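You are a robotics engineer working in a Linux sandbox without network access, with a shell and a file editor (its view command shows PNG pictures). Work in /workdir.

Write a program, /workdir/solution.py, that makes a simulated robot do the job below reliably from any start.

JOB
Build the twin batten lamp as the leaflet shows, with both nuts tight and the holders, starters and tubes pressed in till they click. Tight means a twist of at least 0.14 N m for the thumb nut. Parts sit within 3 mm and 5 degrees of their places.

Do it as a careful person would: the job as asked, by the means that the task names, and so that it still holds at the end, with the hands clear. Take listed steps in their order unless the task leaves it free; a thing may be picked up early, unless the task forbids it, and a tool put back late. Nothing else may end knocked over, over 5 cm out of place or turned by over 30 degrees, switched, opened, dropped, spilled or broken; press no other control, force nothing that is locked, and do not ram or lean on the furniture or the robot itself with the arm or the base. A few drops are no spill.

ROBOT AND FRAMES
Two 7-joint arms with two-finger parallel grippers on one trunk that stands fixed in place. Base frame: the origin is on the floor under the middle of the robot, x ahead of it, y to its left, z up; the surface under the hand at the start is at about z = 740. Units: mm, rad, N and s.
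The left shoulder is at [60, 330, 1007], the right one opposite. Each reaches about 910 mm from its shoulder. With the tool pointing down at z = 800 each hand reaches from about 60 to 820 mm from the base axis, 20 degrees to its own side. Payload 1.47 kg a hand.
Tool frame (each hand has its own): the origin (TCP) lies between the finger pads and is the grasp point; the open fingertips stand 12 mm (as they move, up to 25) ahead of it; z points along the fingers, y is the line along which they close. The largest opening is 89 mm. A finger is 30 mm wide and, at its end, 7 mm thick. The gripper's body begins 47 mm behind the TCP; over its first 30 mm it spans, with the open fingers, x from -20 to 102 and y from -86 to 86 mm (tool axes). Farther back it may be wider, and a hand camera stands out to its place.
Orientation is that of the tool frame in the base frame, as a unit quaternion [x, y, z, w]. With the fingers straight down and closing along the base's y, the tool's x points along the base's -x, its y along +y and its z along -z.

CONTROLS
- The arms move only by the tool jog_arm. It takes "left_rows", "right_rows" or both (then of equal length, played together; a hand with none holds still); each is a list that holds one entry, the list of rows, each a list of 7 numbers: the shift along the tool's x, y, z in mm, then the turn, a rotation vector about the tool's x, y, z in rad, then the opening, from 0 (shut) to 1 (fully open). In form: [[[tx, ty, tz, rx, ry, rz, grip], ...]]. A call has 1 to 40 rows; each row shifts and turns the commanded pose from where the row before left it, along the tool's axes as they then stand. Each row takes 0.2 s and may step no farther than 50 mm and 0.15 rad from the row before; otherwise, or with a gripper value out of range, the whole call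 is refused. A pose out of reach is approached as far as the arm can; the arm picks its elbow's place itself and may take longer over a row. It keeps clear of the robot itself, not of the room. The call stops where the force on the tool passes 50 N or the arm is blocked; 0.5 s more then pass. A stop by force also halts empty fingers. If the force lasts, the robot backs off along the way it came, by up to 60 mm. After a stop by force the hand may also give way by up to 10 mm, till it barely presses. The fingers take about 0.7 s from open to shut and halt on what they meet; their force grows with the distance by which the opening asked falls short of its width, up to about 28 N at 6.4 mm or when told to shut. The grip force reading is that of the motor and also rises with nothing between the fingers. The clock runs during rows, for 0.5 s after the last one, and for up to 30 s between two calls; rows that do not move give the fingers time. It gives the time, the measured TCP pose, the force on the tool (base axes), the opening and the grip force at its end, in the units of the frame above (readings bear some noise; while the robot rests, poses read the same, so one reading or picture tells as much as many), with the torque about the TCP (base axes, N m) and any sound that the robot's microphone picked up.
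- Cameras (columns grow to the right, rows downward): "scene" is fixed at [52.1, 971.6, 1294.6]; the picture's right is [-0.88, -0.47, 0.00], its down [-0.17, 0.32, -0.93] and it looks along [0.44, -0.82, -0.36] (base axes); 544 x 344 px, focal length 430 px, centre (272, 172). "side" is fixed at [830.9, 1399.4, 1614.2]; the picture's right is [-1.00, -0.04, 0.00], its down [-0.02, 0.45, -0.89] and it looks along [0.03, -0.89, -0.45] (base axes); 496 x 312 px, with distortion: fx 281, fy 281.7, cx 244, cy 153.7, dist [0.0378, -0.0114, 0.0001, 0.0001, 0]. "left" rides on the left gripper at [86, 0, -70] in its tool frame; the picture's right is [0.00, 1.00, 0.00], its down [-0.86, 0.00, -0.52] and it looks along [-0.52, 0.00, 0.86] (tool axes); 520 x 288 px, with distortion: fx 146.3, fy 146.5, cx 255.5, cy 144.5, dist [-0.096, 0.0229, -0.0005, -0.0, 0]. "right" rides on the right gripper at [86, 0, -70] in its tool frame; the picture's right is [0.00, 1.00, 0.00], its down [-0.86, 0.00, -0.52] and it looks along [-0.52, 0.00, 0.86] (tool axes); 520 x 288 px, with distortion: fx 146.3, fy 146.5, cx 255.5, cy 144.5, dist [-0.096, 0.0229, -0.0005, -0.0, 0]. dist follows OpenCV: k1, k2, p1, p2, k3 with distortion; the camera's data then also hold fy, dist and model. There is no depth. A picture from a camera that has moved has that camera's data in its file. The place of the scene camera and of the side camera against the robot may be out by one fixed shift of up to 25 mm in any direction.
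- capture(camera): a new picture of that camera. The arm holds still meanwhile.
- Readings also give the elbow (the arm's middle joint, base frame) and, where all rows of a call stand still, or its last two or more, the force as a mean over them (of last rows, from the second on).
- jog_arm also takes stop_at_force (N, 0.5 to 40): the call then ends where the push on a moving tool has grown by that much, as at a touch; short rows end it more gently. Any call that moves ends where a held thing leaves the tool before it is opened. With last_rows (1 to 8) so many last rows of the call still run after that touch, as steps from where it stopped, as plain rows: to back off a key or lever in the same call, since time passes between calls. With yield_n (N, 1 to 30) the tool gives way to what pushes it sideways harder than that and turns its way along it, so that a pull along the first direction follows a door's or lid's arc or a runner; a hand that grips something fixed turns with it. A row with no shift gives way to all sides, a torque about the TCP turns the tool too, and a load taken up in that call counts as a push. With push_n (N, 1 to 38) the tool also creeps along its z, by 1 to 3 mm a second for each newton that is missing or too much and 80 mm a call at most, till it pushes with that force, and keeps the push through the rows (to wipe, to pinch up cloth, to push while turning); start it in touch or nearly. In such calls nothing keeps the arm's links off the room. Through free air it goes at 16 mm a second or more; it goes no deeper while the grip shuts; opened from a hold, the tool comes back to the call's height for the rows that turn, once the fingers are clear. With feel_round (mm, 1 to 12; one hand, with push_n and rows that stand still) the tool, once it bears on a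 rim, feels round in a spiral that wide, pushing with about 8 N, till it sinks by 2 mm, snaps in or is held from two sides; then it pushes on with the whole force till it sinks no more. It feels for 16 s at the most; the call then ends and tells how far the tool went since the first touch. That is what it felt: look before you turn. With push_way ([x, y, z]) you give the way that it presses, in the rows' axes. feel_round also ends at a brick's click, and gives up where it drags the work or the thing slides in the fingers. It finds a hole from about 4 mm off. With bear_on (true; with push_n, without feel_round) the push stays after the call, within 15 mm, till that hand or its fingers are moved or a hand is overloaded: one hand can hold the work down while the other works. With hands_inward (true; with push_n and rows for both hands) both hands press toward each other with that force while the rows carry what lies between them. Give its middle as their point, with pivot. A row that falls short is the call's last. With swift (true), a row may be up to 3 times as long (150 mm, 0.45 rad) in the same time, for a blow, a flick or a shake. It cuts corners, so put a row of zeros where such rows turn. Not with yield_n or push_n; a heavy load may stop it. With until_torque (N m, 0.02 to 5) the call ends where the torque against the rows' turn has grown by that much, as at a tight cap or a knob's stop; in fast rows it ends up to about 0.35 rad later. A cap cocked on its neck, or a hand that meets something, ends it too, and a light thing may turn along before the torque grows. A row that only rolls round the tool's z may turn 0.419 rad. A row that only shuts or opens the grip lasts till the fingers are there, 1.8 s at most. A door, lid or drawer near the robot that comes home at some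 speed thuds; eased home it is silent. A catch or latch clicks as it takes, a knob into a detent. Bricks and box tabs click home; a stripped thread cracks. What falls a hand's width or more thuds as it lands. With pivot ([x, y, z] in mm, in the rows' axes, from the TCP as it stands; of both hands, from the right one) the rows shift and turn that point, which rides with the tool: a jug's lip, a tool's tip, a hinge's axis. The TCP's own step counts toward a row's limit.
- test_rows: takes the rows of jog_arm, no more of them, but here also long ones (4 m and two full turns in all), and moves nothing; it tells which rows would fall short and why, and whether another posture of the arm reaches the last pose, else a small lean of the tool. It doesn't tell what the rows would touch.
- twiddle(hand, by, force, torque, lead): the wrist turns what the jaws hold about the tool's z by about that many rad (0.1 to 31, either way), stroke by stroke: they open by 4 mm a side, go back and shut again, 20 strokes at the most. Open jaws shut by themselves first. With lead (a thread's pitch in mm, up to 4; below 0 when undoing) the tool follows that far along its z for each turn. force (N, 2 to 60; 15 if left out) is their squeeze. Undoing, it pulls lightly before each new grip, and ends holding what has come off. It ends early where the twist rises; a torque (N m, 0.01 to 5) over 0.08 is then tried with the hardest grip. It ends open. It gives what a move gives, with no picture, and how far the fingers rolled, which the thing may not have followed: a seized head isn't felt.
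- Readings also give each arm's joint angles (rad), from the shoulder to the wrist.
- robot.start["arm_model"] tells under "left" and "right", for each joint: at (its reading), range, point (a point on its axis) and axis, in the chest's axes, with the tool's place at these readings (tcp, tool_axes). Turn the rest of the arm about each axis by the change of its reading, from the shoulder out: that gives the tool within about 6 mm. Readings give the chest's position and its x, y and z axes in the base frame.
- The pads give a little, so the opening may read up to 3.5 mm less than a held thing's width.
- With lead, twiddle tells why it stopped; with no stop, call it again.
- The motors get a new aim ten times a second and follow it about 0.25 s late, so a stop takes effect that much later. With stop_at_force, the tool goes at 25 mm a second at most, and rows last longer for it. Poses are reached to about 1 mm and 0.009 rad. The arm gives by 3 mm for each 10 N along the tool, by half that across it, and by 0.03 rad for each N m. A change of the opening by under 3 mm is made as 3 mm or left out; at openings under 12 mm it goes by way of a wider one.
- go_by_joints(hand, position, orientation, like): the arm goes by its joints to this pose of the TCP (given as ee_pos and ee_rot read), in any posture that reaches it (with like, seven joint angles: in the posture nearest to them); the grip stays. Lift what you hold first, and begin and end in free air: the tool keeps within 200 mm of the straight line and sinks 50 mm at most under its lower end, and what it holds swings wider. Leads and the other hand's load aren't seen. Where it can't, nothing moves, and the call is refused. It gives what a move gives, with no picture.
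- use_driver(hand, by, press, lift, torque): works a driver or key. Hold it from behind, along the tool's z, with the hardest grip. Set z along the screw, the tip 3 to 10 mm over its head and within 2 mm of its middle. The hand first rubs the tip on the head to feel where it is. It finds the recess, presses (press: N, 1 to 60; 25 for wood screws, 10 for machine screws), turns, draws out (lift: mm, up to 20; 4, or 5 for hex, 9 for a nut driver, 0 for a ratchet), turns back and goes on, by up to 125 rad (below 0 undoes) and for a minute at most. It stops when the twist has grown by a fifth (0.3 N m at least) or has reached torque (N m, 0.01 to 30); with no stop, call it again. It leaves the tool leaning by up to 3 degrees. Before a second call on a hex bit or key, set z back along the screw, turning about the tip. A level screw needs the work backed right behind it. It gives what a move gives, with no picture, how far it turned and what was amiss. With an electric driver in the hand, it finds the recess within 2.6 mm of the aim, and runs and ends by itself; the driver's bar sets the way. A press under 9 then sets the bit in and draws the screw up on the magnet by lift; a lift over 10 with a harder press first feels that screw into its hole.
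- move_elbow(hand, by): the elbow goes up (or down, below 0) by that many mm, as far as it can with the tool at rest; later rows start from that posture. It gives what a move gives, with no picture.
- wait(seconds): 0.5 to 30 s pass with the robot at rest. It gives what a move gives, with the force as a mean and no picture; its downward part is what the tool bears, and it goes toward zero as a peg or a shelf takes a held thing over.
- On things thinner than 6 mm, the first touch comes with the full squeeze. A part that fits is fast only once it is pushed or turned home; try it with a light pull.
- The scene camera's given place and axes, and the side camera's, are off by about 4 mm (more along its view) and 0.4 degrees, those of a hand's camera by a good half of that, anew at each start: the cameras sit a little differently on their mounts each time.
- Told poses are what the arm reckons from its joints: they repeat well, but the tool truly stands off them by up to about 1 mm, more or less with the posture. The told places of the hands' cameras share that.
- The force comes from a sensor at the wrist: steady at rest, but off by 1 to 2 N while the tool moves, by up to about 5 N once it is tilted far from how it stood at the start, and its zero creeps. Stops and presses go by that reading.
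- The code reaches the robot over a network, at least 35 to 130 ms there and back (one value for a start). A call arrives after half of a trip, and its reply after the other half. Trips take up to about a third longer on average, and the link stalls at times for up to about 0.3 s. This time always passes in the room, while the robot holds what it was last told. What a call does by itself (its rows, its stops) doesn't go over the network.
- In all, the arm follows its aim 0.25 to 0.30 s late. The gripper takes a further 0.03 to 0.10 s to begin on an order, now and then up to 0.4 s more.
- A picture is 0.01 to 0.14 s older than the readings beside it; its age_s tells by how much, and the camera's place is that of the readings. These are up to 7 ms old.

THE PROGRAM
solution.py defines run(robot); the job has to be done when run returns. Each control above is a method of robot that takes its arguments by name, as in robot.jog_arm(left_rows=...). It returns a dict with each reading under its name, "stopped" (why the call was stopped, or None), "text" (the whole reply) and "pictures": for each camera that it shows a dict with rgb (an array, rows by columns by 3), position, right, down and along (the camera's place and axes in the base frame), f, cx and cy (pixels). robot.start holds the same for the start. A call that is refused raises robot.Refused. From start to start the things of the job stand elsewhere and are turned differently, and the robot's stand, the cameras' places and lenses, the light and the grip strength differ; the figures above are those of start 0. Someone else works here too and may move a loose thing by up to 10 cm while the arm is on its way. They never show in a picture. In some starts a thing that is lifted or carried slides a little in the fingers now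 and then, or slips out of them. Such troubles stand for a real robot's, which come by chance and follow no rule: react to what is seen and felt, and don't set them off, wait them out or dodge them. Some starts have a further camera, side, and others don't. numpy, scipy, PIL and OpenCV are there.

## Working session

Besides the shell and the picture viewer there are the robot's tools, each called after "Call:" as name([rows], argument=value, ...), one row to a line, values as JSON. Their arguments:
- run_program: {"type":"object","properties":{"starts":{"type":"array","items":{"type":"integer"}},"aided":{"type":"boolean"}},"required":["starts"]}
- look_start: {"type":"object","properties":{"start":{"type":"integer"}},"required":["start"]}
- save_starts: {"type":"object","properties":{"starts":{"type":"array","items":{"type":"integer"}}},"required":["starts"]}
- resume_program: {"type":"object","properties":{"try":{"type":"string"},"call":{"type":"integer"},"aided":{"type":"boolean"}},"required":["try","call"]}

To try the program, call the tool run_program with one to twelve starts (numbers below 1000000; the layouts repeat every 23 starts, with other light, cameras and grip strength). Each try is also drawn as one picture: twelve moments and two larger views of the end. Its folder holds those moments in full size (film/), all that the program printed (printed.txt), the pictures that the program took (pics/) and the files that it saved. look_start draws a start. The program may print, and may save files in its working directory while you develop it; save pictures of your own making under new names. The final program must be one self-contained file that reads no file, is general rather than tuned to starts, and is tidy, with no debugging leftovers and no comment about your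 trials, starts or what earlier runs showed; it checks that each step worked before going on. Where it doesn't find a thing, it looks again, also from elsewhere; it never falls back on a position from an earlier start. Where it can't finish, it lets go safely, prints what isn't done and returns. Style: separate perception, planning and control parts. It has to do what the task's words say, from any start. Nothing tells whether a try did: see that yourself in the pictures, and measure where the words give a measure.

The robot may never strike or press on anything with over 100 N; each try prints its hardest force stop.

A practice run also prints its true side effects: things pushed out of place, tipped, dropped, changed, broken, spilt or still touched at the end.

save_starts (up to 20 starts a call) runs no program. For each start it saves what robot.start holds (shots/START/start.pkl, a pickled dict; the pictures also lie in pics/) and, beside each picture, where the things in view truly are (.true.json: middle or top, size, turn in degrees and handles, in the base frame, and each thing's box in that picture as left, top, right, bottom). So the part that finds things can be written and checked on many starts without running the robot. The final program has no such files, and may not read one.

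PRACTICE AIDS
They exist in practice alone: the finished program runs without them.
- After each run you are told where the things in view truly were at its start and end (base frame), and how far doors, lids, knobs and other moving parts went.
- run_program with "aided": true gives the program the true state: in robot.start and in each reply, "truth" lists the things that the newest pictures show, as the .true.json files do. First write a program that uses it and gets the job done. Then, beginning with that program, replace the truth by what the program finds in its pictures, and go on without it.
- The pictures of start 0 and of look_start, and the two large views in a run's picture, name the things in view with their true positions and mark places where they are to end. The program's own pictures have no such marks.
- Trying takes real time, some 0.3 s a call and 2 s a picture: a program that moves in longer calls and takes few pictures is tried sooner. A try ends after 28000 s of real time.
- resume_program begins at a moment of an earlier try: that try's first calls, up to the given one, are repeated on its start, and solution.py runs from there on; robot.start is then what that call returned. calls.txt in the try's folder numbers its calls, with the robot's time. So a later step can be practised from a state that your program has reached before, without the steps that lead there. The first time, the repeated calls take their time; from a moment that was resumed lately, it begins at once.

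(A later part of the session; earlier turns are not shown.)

Call:
run_program(starts=[1,2,3,4,5,6,8,9,10,11,12,14], aided=true)

```text
start 1: the program crashed; ended at 10 s after 4 calls; force stops 0; side effects: none; picture: runs/015_start1/film.png
truly, at the start (base frame, mm): lamp driver middle [489.0, 355.0, 767.0], turned 57.0 degrees; thumb nut middle [663.0, 431.0, 763.0], turned 98.0 degrees; thumb nut middle [707.0, 319.0, 763.0], turned -171.0 degrees; tube holder middle [492.0, -163.0, 761.0], turned -96.0 degrees; tube holder middle [466.0, -55.0, 753.0], turned -180.0 degrees; tube holder middle [501.0, -259.0, 761.0], turned 146.0 degrees; tube holder middle [505.0, -322.0, 761.0], turned 153.0 degrees; starter middle [677.0, -371.0, 764.0], turned 116.0 degrees; starter middle [707.0, -312.0, 764.0], turned 92.0 degrees; light tube middle [718.0, 10.0, 770.0], turned -90.0 degrees; light tube middle [770.0, 10.0, 770.0], turned -90.0 degrees; batten tray middle [595.0, 10.0, 767.0], turned -90.0 degrees
truly, at the end (base frame, mm): lamp driver middle [489.0, 355.0, 767.0], turned 57.0 degrees; thumb nut middle [663.0, 431.0, 763.0], turned 98.0 degrees; thumb nut middle [707.0, 319.0, 763.0], turned -171.0 degrees; tube holder middle [492.0, -163.0, 761.0], turned -96.0 degrees; tube holder middle [466.0, -55.0, 753.0], turned -180.0 degrees; tube holder middle [501.0, -259.0, 761.0], turned 146.0 degrees; tube holder middle [505.0, -322.0, 761.0], turned 153.0 degrees; starter middle [677.0, -371.0, 764.0], turned 116.0 degrees; starter middle [707.0, -312.0, 764.0], turned 92.0 degrees; light tube middle [718.0, 10.0, 770.0], turned -90.0 degrees; light tube middle [770.0, 10.0, 770.0], turned -90.0 degrees
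Not done: 1 x lamp driver, 2 x thumb nut, 4 x tube holder, 2 x starter, 2 x light tube.
Traceback (most recent call last):
  File "solution.py", line 1825, in run
    try: real_run(SPY)
         ~~~~~~~~^^^^^
  File "solution.py", line 1778, in run
    job.build()
    ~~~~~~~~~^^
  File "solution.py", line 1719, in build
    self.persist(self.cell.calibrate)
    ~~~~~~~~~~~~^^^^^^^^^^^^^^^^^^^^^
  File "solution.py", line 1700, in persist
    return action(*arguments)
  File "solution.py", line 1366, in calibrate
    tray = self.find_tray()
  File "solution.py", line 1359, in find_tray
    tray, score = find_tray(view, BENCH[2] - TABLE_TOP)
                  ~~~~~~~~~^^^^^^^^^^^^^^^^^^^^^^^^^^^^
  File "solution.py", line 623, in find_tray
    fits = [fit(TRAY, [view], guess, (30, 30, 20, 1e-5, 1e-5, 0.2), (8, 6, 4, 3, 2)) for _, guess in guesses[:3]]
            ~~~^^^^^^^^^^^^^^^^^^^^^^^^^^^^^^^^^^^^^^^^^^^^^^^^^^^^^^^^^^^^^^^^^^^^^
  File "solution.py", line 561, in fit
    matches = [find_edges(view, shape, place(x), reach, covers, on_tray) for view in views]
                                                                ^^^^^^^
NameError: name 'on_tray' is not defined. Did you mean: 'find_tray'?

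start 2: the program crashed; ended at 11 s after 5 calls; force stops 0; side effects: none; picture: runs/015_start2/film.png
truly, at the start (base frame, mm): lamp driver middle [520.0, 282.0, 764.0], turned -120.0 degrees; thumb nut middle [785.0, 230.0, 764.0], turned -17.0 degrees; thumb nut middle [762.0, 314.0, 764.0], turned 101.0 degrees; tube holder middle [604.0, -413.0, 761.0], turned -16.0 degrees; tube holder middle [527.0, -102.0, 757.0], turned 180.0 degrees; tube holder middle [651.0, -334.0, 761.0], turned 16.0 degrees; tube holder middle [540.0, -353.0, 761.0], turned -128.0 degrees; starter middle [746.0, -240.0, 765.0], turned 169.0 degrees; starter middle [692.0, -191.0, 765.0], turned -152.0 degrees; light tube middle [768.0, 10.0, 770.0], turned -90.0 degrees; light tube middle [820.0, 10.0, 770.0], turned -90.0 degrees; batten tray middle [645.0, 10.0, 767.0], turned -90.0 degrees; batten kit board middle [700.0, 10.0, 755.0], turned -90.0 degrees
truly, at the end (base frame, mm): lamp driver middle [520.0, 282.0, 764.0], turned -120.0 degrees; thumb nut middle [785.0, 230.0, 764.0], turned -17.0 degrees; thumb nut middle [762.0, 314.0, 764.0], turned 101.0 degrees; tube holder middle [604.0, -413.0, 761.0], turned -16.0 degrees; tube holder middle [527.0, -102.0, 757.0], turned 180.0 degrees; tube holder middle [651.0, -334.0, 761.0], turned 16.0 degrees; tube holder middle [540.0, -353.0, 761.0], turned -128.0 degrees; starter middle [746.0, -240.0, 765.0], turned 169.0 degrees; starter middle [692.0, -191.0, 765.0], turned -152.0 degrees; light tube middle [768.0, 10.0, 770.0], turned -90.0 degrees; light tube middle [820.0, 10.0, 770.0], turned -90.0 degrees
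Not done: 1 x lamp driver, 2 x thumb nut, 4 x tube holder, 2 x starter, 2 x light tube.
Traceback (most recent call last):
  File "solution.py", line 1825, in run
    try: real_run(SPY)
         ~~~~~~~~^^^^^
  File "solution.py", line 1778, in run
    job.build()
    ~~~~~~~~~^^
  File "solution.py", line 1719, in build
    self.persist(self.cell.calibrate)
    ~~~~~~~~~~~~^^^^^^^^^^^^^^^^^^^^^
  File "solution.py", line 1700, in persist
    return action(*arguments)
  File "solution.py", line 1366, in calibrate
    tray = self.find_tray()
  File "solution.py", line 1359, in find_tray
    tray, score = find_tray(view, BENCH[2] - TABLE_TOP)
                  ~~~~~~~~~^^^^^^^^^^^^^^^^^^^^^^^^^^^^
  File "solution.py", line 623, in find_tray
    fits = [fit(TRAY, [view], guess, (30, 30, 20, 1e-5, 1e-5, 0.2), (8, 6, 4, 3, 2)) for _, guess in guesses[:3]]
            ~~~^^^^^^^^^^^^^^^^^^^^^^^^^^^^^^^^^^^^^^^^^^^^^^^^^^^^^^^^^^^^^^^^^^^^^
  File "solution.py", line 561, in fit
    matches = [find_edges(view, shape, place(x), reach, covers, on_tray) for view in views]
                                                                ^^^^^^^
NameError: name 'on_tray' is not defined. Did you mean: 'find_tray'?

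start 3: the program crashed; ended at 10 s after 4 calls; force stops 0; side effects: none; picture: runs/015_start3/film.png
truly, at the start (base frame, mm): lamp driver middle [543.0, 387.0, 767.0], turned 80.0 degrees; thumb nut middle [714.0, 391.0, 763.0], turned 164.0 degrees; thumb nut middle [716.0, 324.0, 763.0], turned 123.0 degrees; tube holder middle [550.0, 115.0, 761.0], turned 133.0 degrees; tube holder middle [512.0, -11.0, 752.0], turned -143.0 degrees; tube holder middle [567.0, -291.0, 761.0], turned -93.0 degrees; tube holder middle [640.0, -362.0, 761.0], turned -38.0 degrees; starter middle [652.0, -315.0, 764.0], turned 148.0 degrees; starter middle [652.0, -138.0, 764.0], turned 88.0 degrees; light tube middle [768.0, 60.0, 770.0], turned -90.0 degrees; light tube middle [820.0, 60.0, 770.0], turned -90.0 degrees; batten tray middle [645.0, 60.0, 767.0], turned -90.0 degrees; batten kit board middle [700.0, 60.0, 755.0], turned -90.0 degrees
truly, at the end (base frame, mm): lamp driver middle [543.0, 387.0, 767.0], turned 80.0 degrees; thumb nut middle [714.0, 391.0, 763.0], turned 164.0 degrees; thumb nut middle [716.0, 324.0, 763.0], turned 123.0 degrees; tube holder middle [550.0, 115.0, 761.0], turned 133.0 degrees; tube holder middle [512.0, -11.0, 752.0], turned -143.0 degrees; tube holder middle [567.0, -291.0, 761.0], turned -93.0 degrees; tube holder middle [640.0, -362.0, 761.0], turned -38.0 degrees; starter middle [652.0, -315.0, 764.0], turned 148.0 degrees; starter middle [652.0, -138.0, 764.0], turned 88.0 degrees; light tube middle [768.0, 60.0, 770.0], turned -90.0 degrees; light tube middle [820.0, 60.0, 770.0], turned -90.0 degrees
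Not done: 1 x lamp driver, 2 x thumb nut, 4 x tube holder, 2 x starter, 2 x light tube.
Traceback (most recent call last):
  File "solution.py", line 1825, in run
    try: real_run(SPY)
         ~~~~~~~~^^^^^
  File "solution.py", line 1778, in run
    job.build()
    ~~~~~~~~~^^
  File "solution.py", line 1719, in build
    self.persist(self.cell.calibrate)
    ~~~~~~~~~~~~^^^^^^^^^^^^^^^^^^^^^
  File "solution.py", line 1700, in persist
    return action(*arguments)
  File "solution.py", line 1366, in calibrate
    tray = self.find_tray()
  File "solution.py", line 1359, in find_tray
    tray, score = find_tray(view, BENCH[2] - TABLE_TOP)
                  ~~~~~~~~~^^^^^^^^^^^^^^^^^^^^^^^^^^^^
  File "solution.py", line 623, in find_tray
    fits = [fit(TRAY, [view], guess, (30, 30, 20, 1e-5, 1e-5, 0.2), (8, 6, 4, 3, 2)) for _, guess in guesses[:3]]
            ~~~^^^^^^^^^^^^^^^^^^^^^^^^^^^^^^^^^^^^^^^^^^^^^^^^^^^^^^^^^^^^^^^^^^^^^
  File "solution.py", line 561, in fit
    matches = [find_edges(view, shape, place(x), reach, covers, on_tray) for view in views]
                                                                ^^^^^^^
NameError: name 'on_tray' is not defined. Did you mean: 'find_tray'?

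start 4: the program crashed; ended at 12 s after 5 calls; force stops 0; side effects: none; picture: runs/015_start4/film.png
truly, at the start (base frame, mm): lamp driver middle [449.0, 39.0, 759.0], turned -76.0 degrees; thumb nut middle [689.0, 266.0, 764.0], turned 80.0 degrees; thumb nut middle [663.0, 370.0, 764.0], turned 32.0 degrees; tube holder middle [459.0, -57.0, 747.0], turned -89.0 degrees; tube holder middle [519.0, -246.0, 761.0], turned 14.0 degrees; tube holder middle [452.0, -279.0, 747.0], turned 121.0 degrees; tube holder middle [456.0, -246.0, 747.0], turned 157.0 degrees; starter middle [609.0, -247.0, 765.0], turned 165.0 degrees; starter middle [717.0, -281.0, 765.0], turned 116.0 degrees; light tube middle [718.0, -40.0, 770.0], turned -90.0 degrees; light tube middle [770.0, -40.0, 770.0], turned -90.0 degrees; batten tray middle [595.0, -40.0, 767.0], turned -90.0 degrees; batten kit board middle [650.0, -40.0, 755.0], turned -90.0 degrees
truly, at the end (base frame, mm): lamp driver middle [449.0, 39.0, 759.0], turned -76.0 degrees; thumb nut middle [689.0, 266.0, 764.0], turned 80.0 degrees; thumb nut middle [663.0, 370.0, 764.0], turned 32.0 degrees; tube holder middle [459.0, -57.0, 747.0], turned -89.0 degrees; tube holder middle [519.0, -246.0, 761.0], turned 14.0 degrees; tube holder middle [452.0, -279.0, 747.0], turned 121.0 degrees; tube holder middle [456.0, -246.0, 747.0], turned 157.0 degrees; starter middle [609.0, -247.0, 765.0], turned 165.0 degrees; starter middle [717.0, -281.0, 765.0], turned 116.0 degrees; light tube middle [718.0, -40.0, 770.0], turned -90.0 degrees; light tube middle [770.0, -40.0, 770.0], turned -90.0 degrees
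Not done: 1 x lamp driver, 2 x thumb nut, 4 x tube holder, 2 x starter, 2 x light tube.
Traceback (most recent call last):
  File "solution.py", line 1825, in run
    try: real_run(SPY)
         ~~~~~~~~^^^^^
  File "solution.py", line 1778, in run
    job.build()
    ~~~~~~~~~^^
  File "solution.py", line 1719, in build
    self.persist(self.cell.calibrate)
    ~~~~~~~~~~~~^^^^^^^^^^^^^^^^^^^^^
  File "solution.py", line 1700, in persist
    return action(*arguments)
  File "solution.py", line 1366, in calibrate
    tray = self.find_tray()
  File "solution.py", line 1359, in find_tray
    tray, score = find_tray(view, BENCH[2] - TABLE_TOP)
                  ~~~~~~~~~^^^^^^^^^^^^^^^^^^^^^^^^^^^^
  File "solution.py", line 623, in find_tray
    fits = [fit(TRAY, [view], guess, (30, 30, 20, 1e-5, 1e-5, 0.2), (8, 6, 4, 3, 2)) for _, guess in guesses[:3]]
            ~~~^^^^^^^^^^^^^^^^^^^^^^^^^^^^^^^^^^^^^^^^^^^^^^^^^^^^^^^^^^^^^^^^^^^^^
  File "solution.py", line 561, in fit
    matches = [find_edges(view, shape, place(x), reach, covers, on_tray) for view in views]
                                                                ^^^^^^^
NameError: name 'on_tray' is not defined. Did you mean: 'find_tray'?

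start 5: the program crashed; ended at 12 s after 5 calls; force stops 0; side effects: none; picture: runs/015_start5/film.png
truly, at the start (base frame, mm): lamp driver middle [540.0, 279.0, 767.0], turned 96.0 degrees; thumb nut middle [657.0, 317.0, 764.0], turned 104.0 degrees; thumb nut middle [723.0, 449.0, 764.0], turned 51.0 degrees; tube holder middle [507.0, -101.0, 747.0], turned -56.0 degrees; tube holder middle [544.0, -268.0, 761.0], turned 126.0 degrees; tube holder middle [557.0, -134.0, 761.0], turned -118.0 degrees; tube holder middle [624.0, -286.0, 761.0], turned -126.0 degrees; starter middle [708.0, -254.0, 765.0], turned 128.0 degrees; starter middle [749.0, -136.0, 765.0], turned 168.0 degrees; light tube middle [768.0, 110.0, 770.0], turned -90.0 degrees; light tube middle [820.0, 110.0, 770.0], turned -90.0 degrees; batten tray middle [645.0, 110.0, 767.0], turned -90.0 degrees; batten kit board middle [700.0, 110.0, 755.0], turned -90.0 degrees
truly, at the end (base frame, mm): lamp driver middle [540.0, 279.0, 767.0], turned 96.0 degrees; thumb nut middle [657.0, 317.0, 764.0], turned 104.0 degrees; thumb nut middle [723.0, 449.0, 764.0], turned 51.0 degrees; tube holder middle [507.0, -101.0, 747.0], turned -56.0 degrees; tube holder middle [544.0, -268.0, 761.0], turned 126.0 degrees; tube holder middle [557.0, -134.0, 761.0], turned -118.0 degrees; tube holder middle [624.0, -286.0, 761.0], turned -126.0 degrees; starter middle [708.0, -254.0, 765.0], turned 128.0 degrees; starter middle [749.0, -136.0, 765.0], turned 168.0 degrees; light tube middle [768.0, 110.0, 770.0], turned -90.0 degrees; light tube middle [820.0, 110.0, 770.0], turned -90.0 degrees
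Not done: 1 x lamp driver, 2 x thumb nut, 4 x tube holder, 2 x starter, 2 x light tube.
Traceback (most recent call last):
  File "solution.py", line 1825, in run
    try: real_run(SPY)
         ~~~~~~~~^^^^^
  File "solution.py", line 1778, in run
    job.build()
    ~~~~~~~~~^^
  File "solution.py", line 1719, in build
    self.persist(self.cell.calibrate)
    ~~~~~~~~~~~~^^^^^^^^^^^^^^^^^^^^^
  File "solution.py", line 1700, in persist
    return action(*arguments)
  File "solution.py", line 1366, in calibrate
    tray = self.find_tray()
  File "solution.py", line 1359, in find_tray
    tray, score = find_tray(view, BENCH[2] - TABLE_TOP)
                  ~~~~~~~~~^^^^^^^^^^^^^^^^^^^^^^^^^^^^
  File "solution.py", line 623, in find_tray
    fits = [fit(TRAY, [view], guess, (30, 30, 20, 1e-5, 1e-5, 0.2), (8, 6, 4, 3, 2)) for _, guess in guesses[:3]]
            ~~~^^^^^^^^^^^^^^^^^^^^^^^^^^^^^^^^^^^^^^^^^^^^^^^^^^^^^^^^^^^^^^^^^^^^^
  File "solution.py", line 561, in fit
    matches = [find_edges(view, shape, place(x), reach, covers, on_tray) for view in views]
                                                                ^^^^^^^
NameError: name 'on_tray' is not defined. Did you mean: 'find_tray'?

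start 6: the program crashed; ended at 12 s after 5 calls; force stops 0; side effects: none; picture: runs/015_start6/film.png
truly, at the start (base frame, mm): lamp driver middle [579.0, 493.0, 767.0], turned -177.0 degrees; thumb nut middle [747.0, 370.0, 763.0], turned 47.0 degrees; thumb nut middle [659.0, 381.0, 763.0], turned -177.0 degrees; tube holder middle [498.0, -327.0, 758.0], turned -90.0 degrees; tube holder middle [464.0, -241.0, 747.0], turned -43.0 degrees; tube holder middle [486.0, -106.0, 761.0], turned -173.0 degrees; tube holder middle [542.0, -346.0, 752.0], turned -95.0 degrees; starter middle [662.0, -165.0, 764.0], turned -155.0 degrees; starter middle [619.0, -240.0, 764.0], turned 36.0 degrees; light tube middle [718.0, 110.0, 770.0], turned -90.0 degrees; light tube middle [770.0, 110.0, 770.0], turned -90.0 degrees; batten tray middle [595.0, 110.0, 767.0], turned -90.0 degrees; batten kit board middle [650.0, 110.0, 755.0], turned -90.0 degrees
truly, at the end (base frame, mm): lamp driver middle [579.0, 493.0, 767.0], turned -177.0 degrees; thumb nut middle [747.0, 370.0, 763.0], turned 47.0 degrees; thumb nut middle [659.0, 381.0, 763.0], turned -177.0 degrees; tube holder middle [498.0, -327.0, 758.0], turned -90.0 degrees; tube holder middle [464.0, -241.0, 747.0], turned -43.0 degrees; tube holder middle [486.0, -106.0, 761.0], turned -173.0 degrees; tube holder middle [542.0, -346.0, 752.0], turned -95.0 degrees; starter middle [662.0, -165.0, 764.0], turned -155.0 degrees; starter middle [619.0, -240.0, 764.0], turned 36.0 degrees; light tube middle [718.0, 110.0, 770.0], turned -90.0 degrees; light tube middle [770.0, 110.0, 770.0], turned -90.0 degrees
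Not done: 1 x lamp driver, 2 x thumb nut, 4 x tube holder, 2 x starter, 2 x light tube.
Traceback (most recent call last):
  File "solution.py", line 1825, in run
    try: real_run(SPY)
         ~~~~~~~~^^^^^
  File "solution.py", line 1778, in run
    job.build()
    ~~~~~~~~~^^
  File "solution.py", line 1719, in build
    self.persist(self.cell.calibrate)
    ~~~~~~~~~~~~^^^^^^^^^^^^^^^^^^^^^
  File "solution.py", line 1700, in persist
    return action(*arguments)
  File "solution.py", line 1366, in calibrate
    tray = self.find_tray()
  File "solution.py", line 1359, in find_tray
    tray, score = find_tray(view, BENCH[2] - TABLE_TOP)
                  ~~~~~~~~~^^^^^^^^^^^^^^^^^^^^^^^^^^^^
  File "solution.py", line 623, in find_tray
    fits = [fit(TRAY, [view], guess, (30, 30, 20, 1e-5, 1e-5, 0.2), (8, 6, 4, 3, 2)) for _, guess in guesses[:3]]
            ~~~^^^^^^^^^^^^^^^^^^^^^^^^^^^^^^^^^^^^^^^^^^^^^^^^^^^^^^^^^^^^^^^^^^^^^
  File "solution.py", line 561, in fit
    matches = [find_edges(view, shape, place(x), reach, covers, on_tray) for view in views]
                                                                ^^^^^^^
NameError: name 'on_tray' is not defined. Did you mean: 'find_tray'?

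start 8: the program crashed; ended at 10 s after 4 calls; force stops 0; side effects: none; picture: runs/015_start8/film.png
truly, at the start (base frame, mm): lamp driver middle [455.0, 441.0, 767.0], turned -114.0 degrees; thumb nut middle [634.0, 463.0, 763.0], turned 142.0 degrees; thumb nut middle [678.0, 372.0, 763.0], turned 135.0 degrees; tube holder middle [417.0, -39.0, 747.0], turned -67.0 degrees; tube holder middle [429.0, 91.0, 759.0], turned -180.0 degrees; tube holder middle [543.0, -101.0, 761.0], turned -152.0 degrees; tube holder middle [534.0, -310.0, 761.0], turned -62.0 degrees; starter middle [557.0, -240.0, 764.0], turned 28.0 degrees; starter middle [583.0, -316.0, 764.0], turned 38.0 degrees; light tube middle [668.0, 110.0, 770.0], turned -90.0 degrees; light tube middle [720.0, 110.0, 770.0], turned -90.0 degrees; batten tray middle [545.0, 110.0, 767.0], turned -90.0 degrees; batten kit board middle [600.0, 110.0, 755.0], turned -90.0 degrees
truly, at the end (base frame, mm): lamp driver middle [455.0, 441.0, 767.0], turned -114.0 degrees; thumb nut middle [634.0, 463.0, 763.0], turned 142.0 degrees; thumb nut middle [678.0, 372.0, 763.0], turned 135.0 degrees; tube holder middle [417.0, -39.0, 747.0], turned -67.0 degrees; tube holder middle [429.0, 91.0, 759.0], turned -180.0 degrees; tube holder middle [543.0, -101.0, 761.0], turned -152.0 degrees; tube holder middle [534.0, -310.0, 761.0], turned -62.0 degrees; starter middle [557.0, -240.0, 764.0], turned 28.0 degrees; starter middle [583.0, -316.0, 764.0], turned 38.0 degrees; light tube middle [668.0, 110.0, 770.0], turned -90.0 degrees; light tube middle [720.0, 110.0, 770.0], turned -90.0 degrees
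Not done: 1 x lamp driver, 2 x thumb nut, 4 x tube holder, 2 x starter, 2 x light tube.
Traceback (most recent call last):
  File "solution.py", line 1825, in run
    try: real_run(SPY)
         ~~~~~~~~^^^^^
  File "solution.py", line 1778, in run
    job.build()
    ~~~~~~~~~^^
  File "solution.py", line 1719, in build
    self.persist(self.cell.calibrate)
    ~~~~~~~~~~~~^^^^^^^^^^^^^^^^^^^^^
  File "solution.py", line 1700, in persist
    return action(*arguments)
  File "solution.py", line 1366, in calibrate
    tray = self.find_tray()
  File "solution.py", line 1359, in find_tray
    tray, score = find_tray(view, BENCH[2] - TABLE_TOP)
                  ~~~~~~~~~^^^^^^^^^^^^^^^^^^^^^^^^^^^^
  File "solution.py", line 623, in find_tray
    fits = [fit(TRAY, [view], guess, (30, 30, 20, 1e-5, 1e-5, 0.2), (8, 6, 4, 3, 2)) for _, guess in guesses[:3]]
            ~~~^^^^^^^^^^^^^^^^^^^^^^^^^^^^^^^^^^^^^^^^^^^^^^^^^^^^^^^^^^^^^^^^^^^^^
  File "solution.py", line 561, in fit
    matches = [find_edges(view, shape, place(x), reach, covers, on_tray) for view in views]
                                                                ^^^^^^^
NameError: name 'on_tray' is not defined. Did you mean: 'find_tray'?

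start 9: the program crashed; ended at 13 s after 5 calls; force stops 0; side effects: none; picture: runs/015_start9/film.png
truly, at the start (base frame, mm): lamp driver middle [556.0, 326.0, 767.0], turned -105.0 degrees; thumb nut middle [730.0, 292.0, 763.0], turned 6.0 degrees; thumb nut middle [647.0, 254.0, 763.0], turned -172.0 degrees; tube holder middle [497.0, -117.0, 761.0], turned -163.0 degrees; tube holder middle [459.0, -185.0, 752.0], turned -179.0 degrees; tube holder middle [525.0, -412.0, 761.0], turned -141.0 degrees; tube holder middle [467.0, -235.0, 747.0], turned -75.0 degrees; starter middle [736.0, -306.0, 764.0], turned -139.0 degrees; starter middle [596.0, -365.0, 764.0], turned 77.0 degrees; light tube middle [718.0, 10.0, 770.0], turned -90.0 degrees; light tube middle [770.0, 10.0, 770.0], turned -90.0 degrees; batten tray middle [595.0, 10.0, 767.0], turned -90.0 degrees; batten kit board middle [650.0, 10.0, 755.0], turned -90.0 degrees
truly, at the end (base frame, mm): lamp driver middle [556.0, 326.0, 767.0], turned -105.0 degrees; thumb nut middle [730.0, 292.0, 763.0], turned 6.0 degrees; thumb nut middle [647.0, 254.0, 763.0], turned -172.0 degrees; tube holder middle [497.0, -117.0, 761.0], turned -163.0 degrees; tube holder middle [459.0, -185.0, 752.0], turned -179.0 degrees; tube holder middle [525.0, -412.0, 761.0], turned -141.0 degrees; tube holder middle [467.0, -235.0, 747.0], turned -75.0 degrees; starter middle [736.0, -306.0, 764.0], turned -139.0 degrees; starter middle [596.0, -365.0, 764.0], turned 77.0 degrees; light tube middle [718.0, 10.0, 770.0], turned -90.0 degrees; light tube middle [770.0, 10.0, 770.0], turned -90.0 degrees
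Not done: 1 x lamp driver, 2 x thumb nut, 4 x tube holder, 2 x starter, 2 x light tube.
Traceback (most recent call last):
  File "solution.py", line 1825, in run
    try: real_run(SPY)
         ~~~~~~~~^^^^^
  File "solution.py", line 1778, in run
    job.build()
    ~~~~~~~~~^^
  File "solution.py", line 1719, in build
    self.persist(self.cell.calibrate)
    ~~~~~~~~~~~~^^^^^^^^^^^^^^^^^^^^^
  File "solution.py", line 1700, in persist
    return action(*arguments)
  File "solution.py", line 1366, in calibrate
    tray = self.find_tray()
  File "solution.py", line 1359, in find_tray
    tray, score = find_tray(view, BENCH[2] - TABLE_TOP)
                  ~~~~~~~~~^^^^^^^^^^^^^^^^^^^^^^^^^^^^
  File "solution.py", line 623, in find_tray
    fits = [fit(TRAY, [view], guess, (30, 30, 20, 1e-5, 1e-5, 0.2), (8, 6, 4, 3, 2)) for _, guess in guesses[:3]]
            ~~~^^^^^^^^^^^^^^^^^^^^^^^^^^^^^^^^^^^^^^^^^^^^^^^^^^^^^^^^^^^^^^^^^^^^^
  File "solution.py", line 561, in fit
    matches = [find_edges(view, shape, place(x), reach, covers, on_tray) for view in views]
                                                                ^^^^^^^
NameError: name 'on_tray' is not defined. Did you mean: 'find_tray'?

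start 10: the program crashed; ended at 12 s after 5 calls; force stops 0; side effects: none; picture: runs/015_start10/film.png
truly, at the start (base frame, mm): lamp driver middle [502.0, 302.0, 767.0], turned -172.0 degrees; thumb nut middle [614.0, 352.0, 764.0], turned 21.0 degrees; thumb nut middle [698.0, 295.0, 764.0], turned 83.0 degrees; tube holder middle [489.0, 54.0, 761.0], turned -175.0 degrees; tube holder middle [489.0, -332.0, 761.0], turned 146.0 degrees; tube holder middle [519.0, -268.0, 761.0], turned 97.0 degrees; tube holder middle [463.0, -131.0, 752.0], turned -171.0 degrees; starter middle [736.0, -273.0, 765.0], turned 136.0 degrees; starter middle [705.0, -368.0, 765.0], turned 158.0 degrees; light tube middle [718.0, -40.0, 770.0], turned -90.0 degrees; light tube middle [770.0, -40.0, 770.0], turned -90.0 degrees; batten tray middle [595.0, -40.0, 767.0], turned -90.0 degrees; batten kit board middle [650.0, -40.0, 755.0], turned -90.0 degrees
truly, at the end (base frame, mm): lamp driver middle [502.0, 302.0, 767.0], turned -172.0 degrees; thumb nut middle [614.0, 352.0, 764.0], turned 21.0 degrees; thumb nut middle [698.0, 295.0, 764.0], turned 83.0 degrees; tube holder middle [489.0, 54.0, 761.0], turned -175.0 degrees; tube holder middle [489.0, -332.0, 761.0], turned 146.0 degrees; tube holder middle [519.0, -268.0, 761.0], turned 97.0 degrees; tube holder middle [463.0, -131.0, 752.0], turned -171.0 degrees; starter middle [736.0, -273.0, 765.0], turned 136.0 degrees; starter middle [705.0, -368.0, 765.0], turned 158.0 degrees; light tube middle [718.0, -40.0, 770.0], turned -90.0 degrees; light tube middle [770.0, -40.0, 770.0], turned -90.0 degrees
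Not done: 1 x lamp driver, 2 x thumb nut, 4 x tube holder, 2 x starter, 2 x light tube.
Traceback (most recent call last):
  File "solution.py", line 1825, in run
    try: real_run(SPY)
         ~~~~~~~~^^^^^
  File "solution.py", line 1778, in run
    job.build()
    ~~~~~~~~~^^
  File "solution.py", line 1719, in build
    self.persist(self.cell.calibrate)
    ~~~~~~~~~~~~^^^^^^^^^^^^^^^^^^^^^
  File "solution.py", line 1700, in persist
    return action(*arguments)
  File "solution.py", line 1366, in calibrate
    tray = self.find_tray()
  File "solution.py", line 1359, in find_tray
    tray, score = find_tray(view, BENCH[2] - TABLE_TOP)
                  ~~~~~~~~~^^^^^^^^^^^^^^^^^^^^^^^^^^^^
  File "solution.py", line 623, in find_tray
    fits = [fit(TRAY, [view], guess, (30, 30, 20, 1e-5, 1e-5, 0.2), (8, 6, 4, 3, 2)) for _, guess in guesses[:3]]
            ~~~^^^^^^^^^^^^^^^^^^^^^^^^^^^^^^^^^^^^^^^^^^^^^^^^^^^^^^^^^^^^^^^^^^^^^
  File "solution.py", line 561, in fit
    matches = [find_edges(view, shape, place(x), reach, covers, on_tray) for view in views]
                                                                ^^^^^^^
NameError: name 'on_tray' is not defined. Did you mean: 'find_tray'?

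start 11: the program crashed; ended at 12 s after 5 calls; force stops 0; side effects: none; picture: runs/015_start11/film.png
truly, at the start (base frame, mm): lamp driver middle [461.0, 274.0, 767.0], turned 20.0 degrees; thumb nut middle [558.0, 171.0, 764.0], turned -20.0 degrees; thumb nut middle [598.0, 334.0, 764.0], turned -155.0 degrees; tube holder middle [467.0, -408.0, 761.0], turned 76.0 degrees; tube holder middle [445.0, -368.0, 761.0], turned 160.0 degrees; tube holder middle [445.0, -334.0, 761.0], turned -155.0 degrees; tube holder middle [539.0, -429.0, 761.0], turned -61.0 degrees; starter middle [630.0, -316.0, 765.0], turned 145.0 degrees; starter middle [648.0, -264.0, 765.0], turned 67.0 degrees; light tube middle [668.0, -40.0, 770.0], turned -90.0 degrees; light tube middle [720.0, -40.0, 770.0], turned -90.0 degrees; batten tray middle [545.0, -40.0, 767.0], turned -90.0 degrees; batten kit board middle [600.0, -40.0, 755.0], turned -90.0 degrees
truly, at the end (base frame, mm): lamp driver middle [461.0, 274.0, 767.0], turned 20.0 degrees; thumb nut middle [558.0, 171.0, 764.0], turned -20.0 degrees; thumb nut middle [598.0, 334.0, 764.0], turned -155.0 degrees; tube holder middle [467.0, -408.0, 761.0], turned 76.0 degrees; tube holder middle [445.0, -368.0, 761.0], turned 160.0 degrees; tube holder middle [445.0, -334.0, 761.0], turned -155.0 degrees; tube holder middle [539.0, -429.0, 761.0], turned -61.0 degrees; starter middle [630.0, -316.0, 765.0], turned 145.0 degrees; starter middle [648.0, -264.0, 765.0], turned 67.0 degrees; light tube middle [668.0, -40.0, 770.0], turned -90.0 degrees; light tube middle [720.0, -40.0, 770.0], turned -90.0 degrees
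Not done: 1 x lamp driver, 2 x thumb nut, 4 x tube holder, 2 x starter, 2 x light tube.
Traceback (most recent call last):
  File "solution.py", line 1825, in run
    try: real_run(SPY)
         ~~~~~~~~^^^^^
  File "solution.py", line 1778, in run
    job.build()
    ~~~~~~~~~^^
  File "solution.py", line 1719, in build
    self.persist(self.cell.calibrate)
    ~~~~~~~~~~~~^^^^^^^^^^^^^^^^^^^^^
  File "solution.py", line 1700, in persist
    return action(*arguments)
  File "solution.py", line 1366, in calibrate
    tray = self.find_tray()
  File "solution.py", line 1359, in find_tray
    tray, score = find_tray(view, BENCH[2] - TABLE_TOP)
                  ~~~~~~~~~^^^^^^^^^^^^^^^^^^^^^^^^^^^^
  File "solution.py", line 623, in find_tray
    fits = [fit(TRAY, [view], guess, (30, 30, 20, 1e-5, 1e-5, 0.2), (8, 6, 4, 3, 2)) for _, guess in guesses[:3]]
            ~~~^^^^^^^^^^^^^^^^^^^^^^^^^^^^^^^^^^^^^^^^^^^^^^^^^^^^^^^^^^^^^^^^^^^^^
  File "solution.py", line 561, in fit
    matches = [find_edges(view, shape, place(x), reach, covers, on_tray) for view in views]
                                                                ^^^^^^^
NameError: name 'on_tray' is not defined. Did you mean: 'find_tray'?

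start 12: the program crashed; ended at 12 s after 5 calls; force stops 0; side effects: none; picture: runs/015_start12/film.png
truly, at the start (base frame, mm): lamp driver middle [497.0, 354.0, 767.0], turned 140.0 degrees; thumb nut middle [688.0, 300.0, 763.0], turned 19.0 degrees; thumb nut middle [599.0, 229.0, 763.0], turned -178.0 degrees; tube holder middle [423.0, -83.0, 756.0], turned -180.0 degrees; tube holder middle [404.0, -252.0, 747.0], turned -74.0 degrees; tube holder middle [545.0, -468.0, 761.0], turned -62.0 degrees; tube holder middle [538.0, -336.0, 761.0], turned 70.0 degrees; starter middle [687.0, -276.0, 764.0], turned -156.0 degrees; starter middle [622.0, -287.0, 764.0], turned 107.0 degrees; light tube middle [668.0, -40.0, 770.0], turned -90.0 degrees; light tube middle [720.0, -40.0, 770.0], turned -90.0 degrees; batten tray middle [545.0, -40.0, 767.0], turned -90.0 degrees; batten kit board middle [600.0, -40.0, 755.0], turned -90.0 degrees
truly, at the end (base frame, mm): lamp driver middle [497.0, 354.0, 767.0], turned 140.0 degrees; thumb nut middle [688.0, 300.0, 763.0], turned 19.0 degrees; thumb nut middle [599.0, 229.0, 763.0], turned -178.0 degrees; tube holder middle [423.0, -83.0, 756.0], turned -180.0 degrees; tube holder middle [404.0, -252.0, 747.0], turned -74.0 degrees; tube holder middle [545.0, -468.0, 761.0], turned -62.0 degrees; tube holder middle [538.0, -336.0, 761.0], turned 70.0 degrees; starter middle [687.0, -276.0, 764.0], turned -156.0 degrees; starter middle [622.0, -287.0, 764.0], turned 107.0 degrees; light tube middle [668.0, -40.0, 770.0], turned -90.0 degrees; light tube middle [720.0, -40.0, 770.0], turned -90.0 degrees
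Not done: 1 x lamp driver, 2 x thumb nut, 4 x tube holder, 2 x starter, 2 x light tube.
Traceback (most recent call last):
  File "solution.py", line 1825, in run
    try: real_run(SPY)
         ~~~~~~~~^^^^^
  File "solution.py", line 1778, in run
    job.build()
    ~~~~~~~~~^^
  File "solution.py", line 1719, in build
    self.persist(self.cell.calibrate)
    ~~~~~~~~~~~~^^^^^^^^^^^^^^^^^^^^^
  File "solution.py", line 1700, in persist
    return action(*arguments)
  File "solution.py", line 1366, in calibrate
    tray = self.find_tray()
  File "solution.py", line 1359, in find_tray
    tray, score = find_tray(view, BENCH[2] - TABLE_TOP)
                  ~~~~~~~~~^^^^^^^^^^^^^^^^^^^^^^^^^^^^
  File "solution.py", line 623, in find_tray
    fits = [fit(TRAY, [view], guess, (30, 30, 20, 1e-5, 1e-5, 0.2), (8, 6, 4, 3, 2)) for _, guess in guesses[:3]]
            ~~~^^^^^^^^^^^^^^^^^^^^^^^^^^^^^^^^^^^^^^^^^^^^^^^^^^^^^^^^^^^^^^^^^^^^^
  File "solution.py", line 561, in fit
    matches = [find_edges(view, shape, place(x), reach, covers, on_tray) for view in views]
                                                                ^^^^^^^
NameError: name 'on_tray' is not defined. Did you mean: 'find_tray'?

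start 14: the program crashed; ended at 13 s after 5 calls; force stops 0; side effects: none; picture: runs/015_start14/film.png
truly, at the start (base frame, mm): lamp driver middle [467.0, 301.0, 764.0], turned -31.0 degrees; thumb nut middle [603.0, 285.0, 763.0], turned 116.0 degrees; thumb nut middle [656.0, 403.0, 763.0], turned -173.0 degrees; tube holder middle [458.0, -7.0, 747.0], turned -38.0 degrees; tube holder middle [475.0, -250.0, 757.0], turned -180.0 degrees; tube holder middle [456.0, -62.0, 747.0], turned -170.0 degrees; tube holder middle [503.0, -325.0, 761.0], turned 80.0 degrees; starter middle [630.0, -191.0, 764.0], turned 165.0 degrees; starter middle [681.0, -244.0, 764.0], turned 109.0 degrees; light tube middle [718.0, 10.0, 770.0], turned -90.0 degrees; light tube middle [770.0, 10.0, 770.0], turned -90.0 degrees; batten tray middle [595.0, 10.0, 767.0], turned -90.0 degrees; batten kit board middle [650.0, 10.0, 755.0], turned -90.0 degrees
truly, at the end (base frame, mm): lamp driver middle [467.0, 301.0, 764.0], turned -31.0 degrees; thumb nut middle [603.0, 285.0, 763.0], turned 116.0 degrees; thumb nut middle [656.0, 403.0, 763.0], turned -173.0 degrees; tube holder middle [458.0, -7.0, 747.0], turned -38.0 degrees; tube holder middle [475.0, -250.0, 757.0], turned -180.0 degrees; tube holder middle [456.0, -62.0, 747.0], turned -170.0 degrees; tube holder middle [503.0, -325.0, 761.0], turned 80.0 degrees; starter middle [630.0, -191.0, 764.0], turned 165.0 degrees; starter middle [681.0, -244.0, 764.0], turned 109.0 degrees; light tube middle [718.0, 10.0, 770.0], turned -90.0 degrees; light tube middle [770.0, 10.0, 770.0], turned -90.0 degrees
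Not done: 1 x lamp driver, 2 x thumb nut, 4 x tube holder, 2 x starter, 2 x light tube.
Traceback (most recent call last):
  File "solution.py", line 1825, in run
    try: real_run(SPY)
         ~~~~~~~~^^^^^
  File "solution.py", line 1778, in run
    job.build()
    ~~~~~~~~~^^
  File "solution.py", line 1719, in build
    self.persist(self.cell.calibrate)
    ~~~~~~~~~~~~^^^^^^^^^^^^^^^^^^^^^
  File "solution.py", line 1700, in persist
    return action(*arguments)
  File "solution.py", line 1366, in calibrate
    tray = self.find_tray()
  File "solution.py", line 1359, in find_tray
    tray, score = find_tray(view, BENCH[2] - TABLE_TOP)
                  ~~~~~~~~~^^^^^^^^^^^^^^^^^^^^^^^^^^^^
  File "solution.py", line 623, in find_tray
    fits = [fit(TRAY, [view], guess, (30, 30, 20, 1e-5, 1e-5, 0.2), (8, 6, 4, 3, 2)) for _, guess in guesses[:3]]
            ~~~^^^^^^^^^^^^^^^^^^^^^^^^^^^^^^^^^^^^^^^^^^^^^^^^^^^^^^^^^^^^^^^^^^^^^
  File "solution.py", line 561, in fit
    matches = [find_edges(view, shape, place(x), reach, covers, on_tray) for view in views]
                                                                ^^^^^^^
NameError: name 'on_tray' is not defined. Did you mean: 'find_tray'?
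```

```bash
cd /workdir && ls && ls dev && wc -l src/*.py && grep -n on_tray src/* && cat dev/x.sh && cat dev/hook.py
```

```text
data
dev
dump.py
dump2.py
pics
runs
shots
solution.py
src
start0
base.py
base2.py
cam.py
cams0.pkl
caps.py
dv.py
e1.py
e2.py
e3.py
e4.py
e5.py
e6.py
ed.py
fake.py
fix0.pkl
h.py
hook.py
layouts.pkl
mk_layouts.py
p.sh
pre.py
show.py
sm.py
t_cal.py
t_cal2.py
t_cal3.py
t_g.py
t_hand.py
t_kin.py
t_loc.py
t_m.py
t_m2.py
t_plan.py
t_sur.py
v0.py
x.sh
   91 src/a_geometry.py
  120 src/b_shapes.py
  216 src/c_kit.py
  163 src/d1_vision.py
  163 src/d2_find.py
   92 src/e_kinematics.py
   83 src/f_paths.py
  205 src/g_transfers.py
  165 src/h_arm.py
  147 src/i_cell.py
  234 src/j_skills.py
  103 src/k_job.py
 1782 total
src/c_kit.py:195:        on_tray = [((-64, -172, -60), (64, 172, 0))]
src/c_kit.py:196:        on_tray += [((-3, y - 3, 0), (3, y + 3, STUD_TOP)) for y in (-STUD_Y, STUD_Y)]
src/c_kit.py:197:        return ([Box(self.board, *b) for b in on_board] + [Box(self.tray, *b) for b in on_tray]
src/d1_vision.py:134:        matches = [find_edges(view, shape, place(x), reach, covers, on_tray) for view in views]
cd /workdir; cat src/*.py dev/hook.py "$@" > solution.py

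# ---- development hook ----
import pickle, time, traceback
np.set_printoptions(precision=2, suppress=True, linewidth=200)
class Spy:
    def __init__(s, r):
        s.r=r; s.Refused=r.Refused; s.start=r.start; s.last=r.start; s.n=0; s.truth=r.start.get('truth'); s.tag=''; s.log=open('spy.txt','w'); s.log2=open('log.txt','w'); s.t0=time.time()
    def __getattr__(s, name):
        def f(**k):
            s.n+=1
            try: r=getattr(s.r,name)(**k)
            except s.Refused as e: print(s.n,name,'REFUSED',e,file=s.log,flush=True); raise
            if name=='capture':
                h=k['camera']; d=dict(r['pictures'][h]); d['read']={a:v for a,v in s.last.items() if a not in('pictures','arm_model')}; d['truth']=s.truth=r.get('truth'); d['hand']=h; d['tag']=s.tag
                pickle.dump(d,open(f'cap_{s.n:04d}.pkl','wb')); print(s.n,'capture',h,file=s.log,flush=True)
            else:
                s.last=r; h=k.get('hand') or ('left' if 'left_rows' in k else 'right')
                o={a:v for a,v in k.items() if a not in('hand','position','orientation','like') and 'rows' not in a}
                if 'like' in k: o['dq']=round(float(np.abs(np.array(k['like'])-r[h+'_joint angles']).max()),2); o['q']=r[h+'_joint angles']
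                x=[x[:140] for x in r['text'].split('chest axes')[1].split('\n')[1:] if 'head pan' not in x]
                print(s.n,name[:4],h[0],r['time'],'rt%d'%(time.time()-s.t0),r[h+'_ee_pos'],'F',r[h+'_wrist_force'],'w',r[h+'_opening'],o or '',x or '',file=s.log,flush=True)
                for y in x:
                    if 'heard' in y and y.strip()!='heard: snap': log('SOUND',y)
            return r
        return f
def log(*a):
    print(SPY.n,'t%d'%SPY.last['time'],*a,file=SPY.log2,flush=True)
    if a[0]=='SETBACK':
        tb=a[1].__traceback__; c=tb.tb_frame.f_locals['self'].cell; sc=c.scene
        while tb.tb_next: tb=tb.tb_next
        L={k:v for k,v in tb.tb_frame.f_locals.items() if isinstance(v,np.ndarray)}; P=lambda l:[(p.kind.name,p.pose,p.seat) for p in l]
        if sc: pickle.dump(dict(L=L,tray=sc.tray,board=sc.board,loose=P(sc.loose),fitted=P(sc.fitted),failed=sc.failed,read={k:v for k,v in SPY.last.items() if k!='pictures'}),open(f'set_{SPY.n}.pkl','wb'))
def tag(*a): SPY.tag=a if len(a)>1 else a[0]
def dev_truth(part):
    T=[t for t in SPY.truth or [] if t['name']==part.kind.name]
    if T: t=min(T,key=lambda t:np.linalg.norm(np.array(t['centre'])-part.middle)); return t['centre'],t['yaw'],t['tilt']
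def dev_cal(cell):
    for h,a in cell.arms.items(): pickle.dump((a.camera.__dict__,shifted(cell.scene.tray,-a.offset)),open(f'cal_{h}.pkl','wb'))
real_run=run
def run(robot):
    global SPY
    SPY=Spy(robot)
    try: real_run(SPY)
    except Exception: log('CRASH',traceback.format_exc()); raise
    finally: log('END real %d'%(time.time()-SPY.t0))
```

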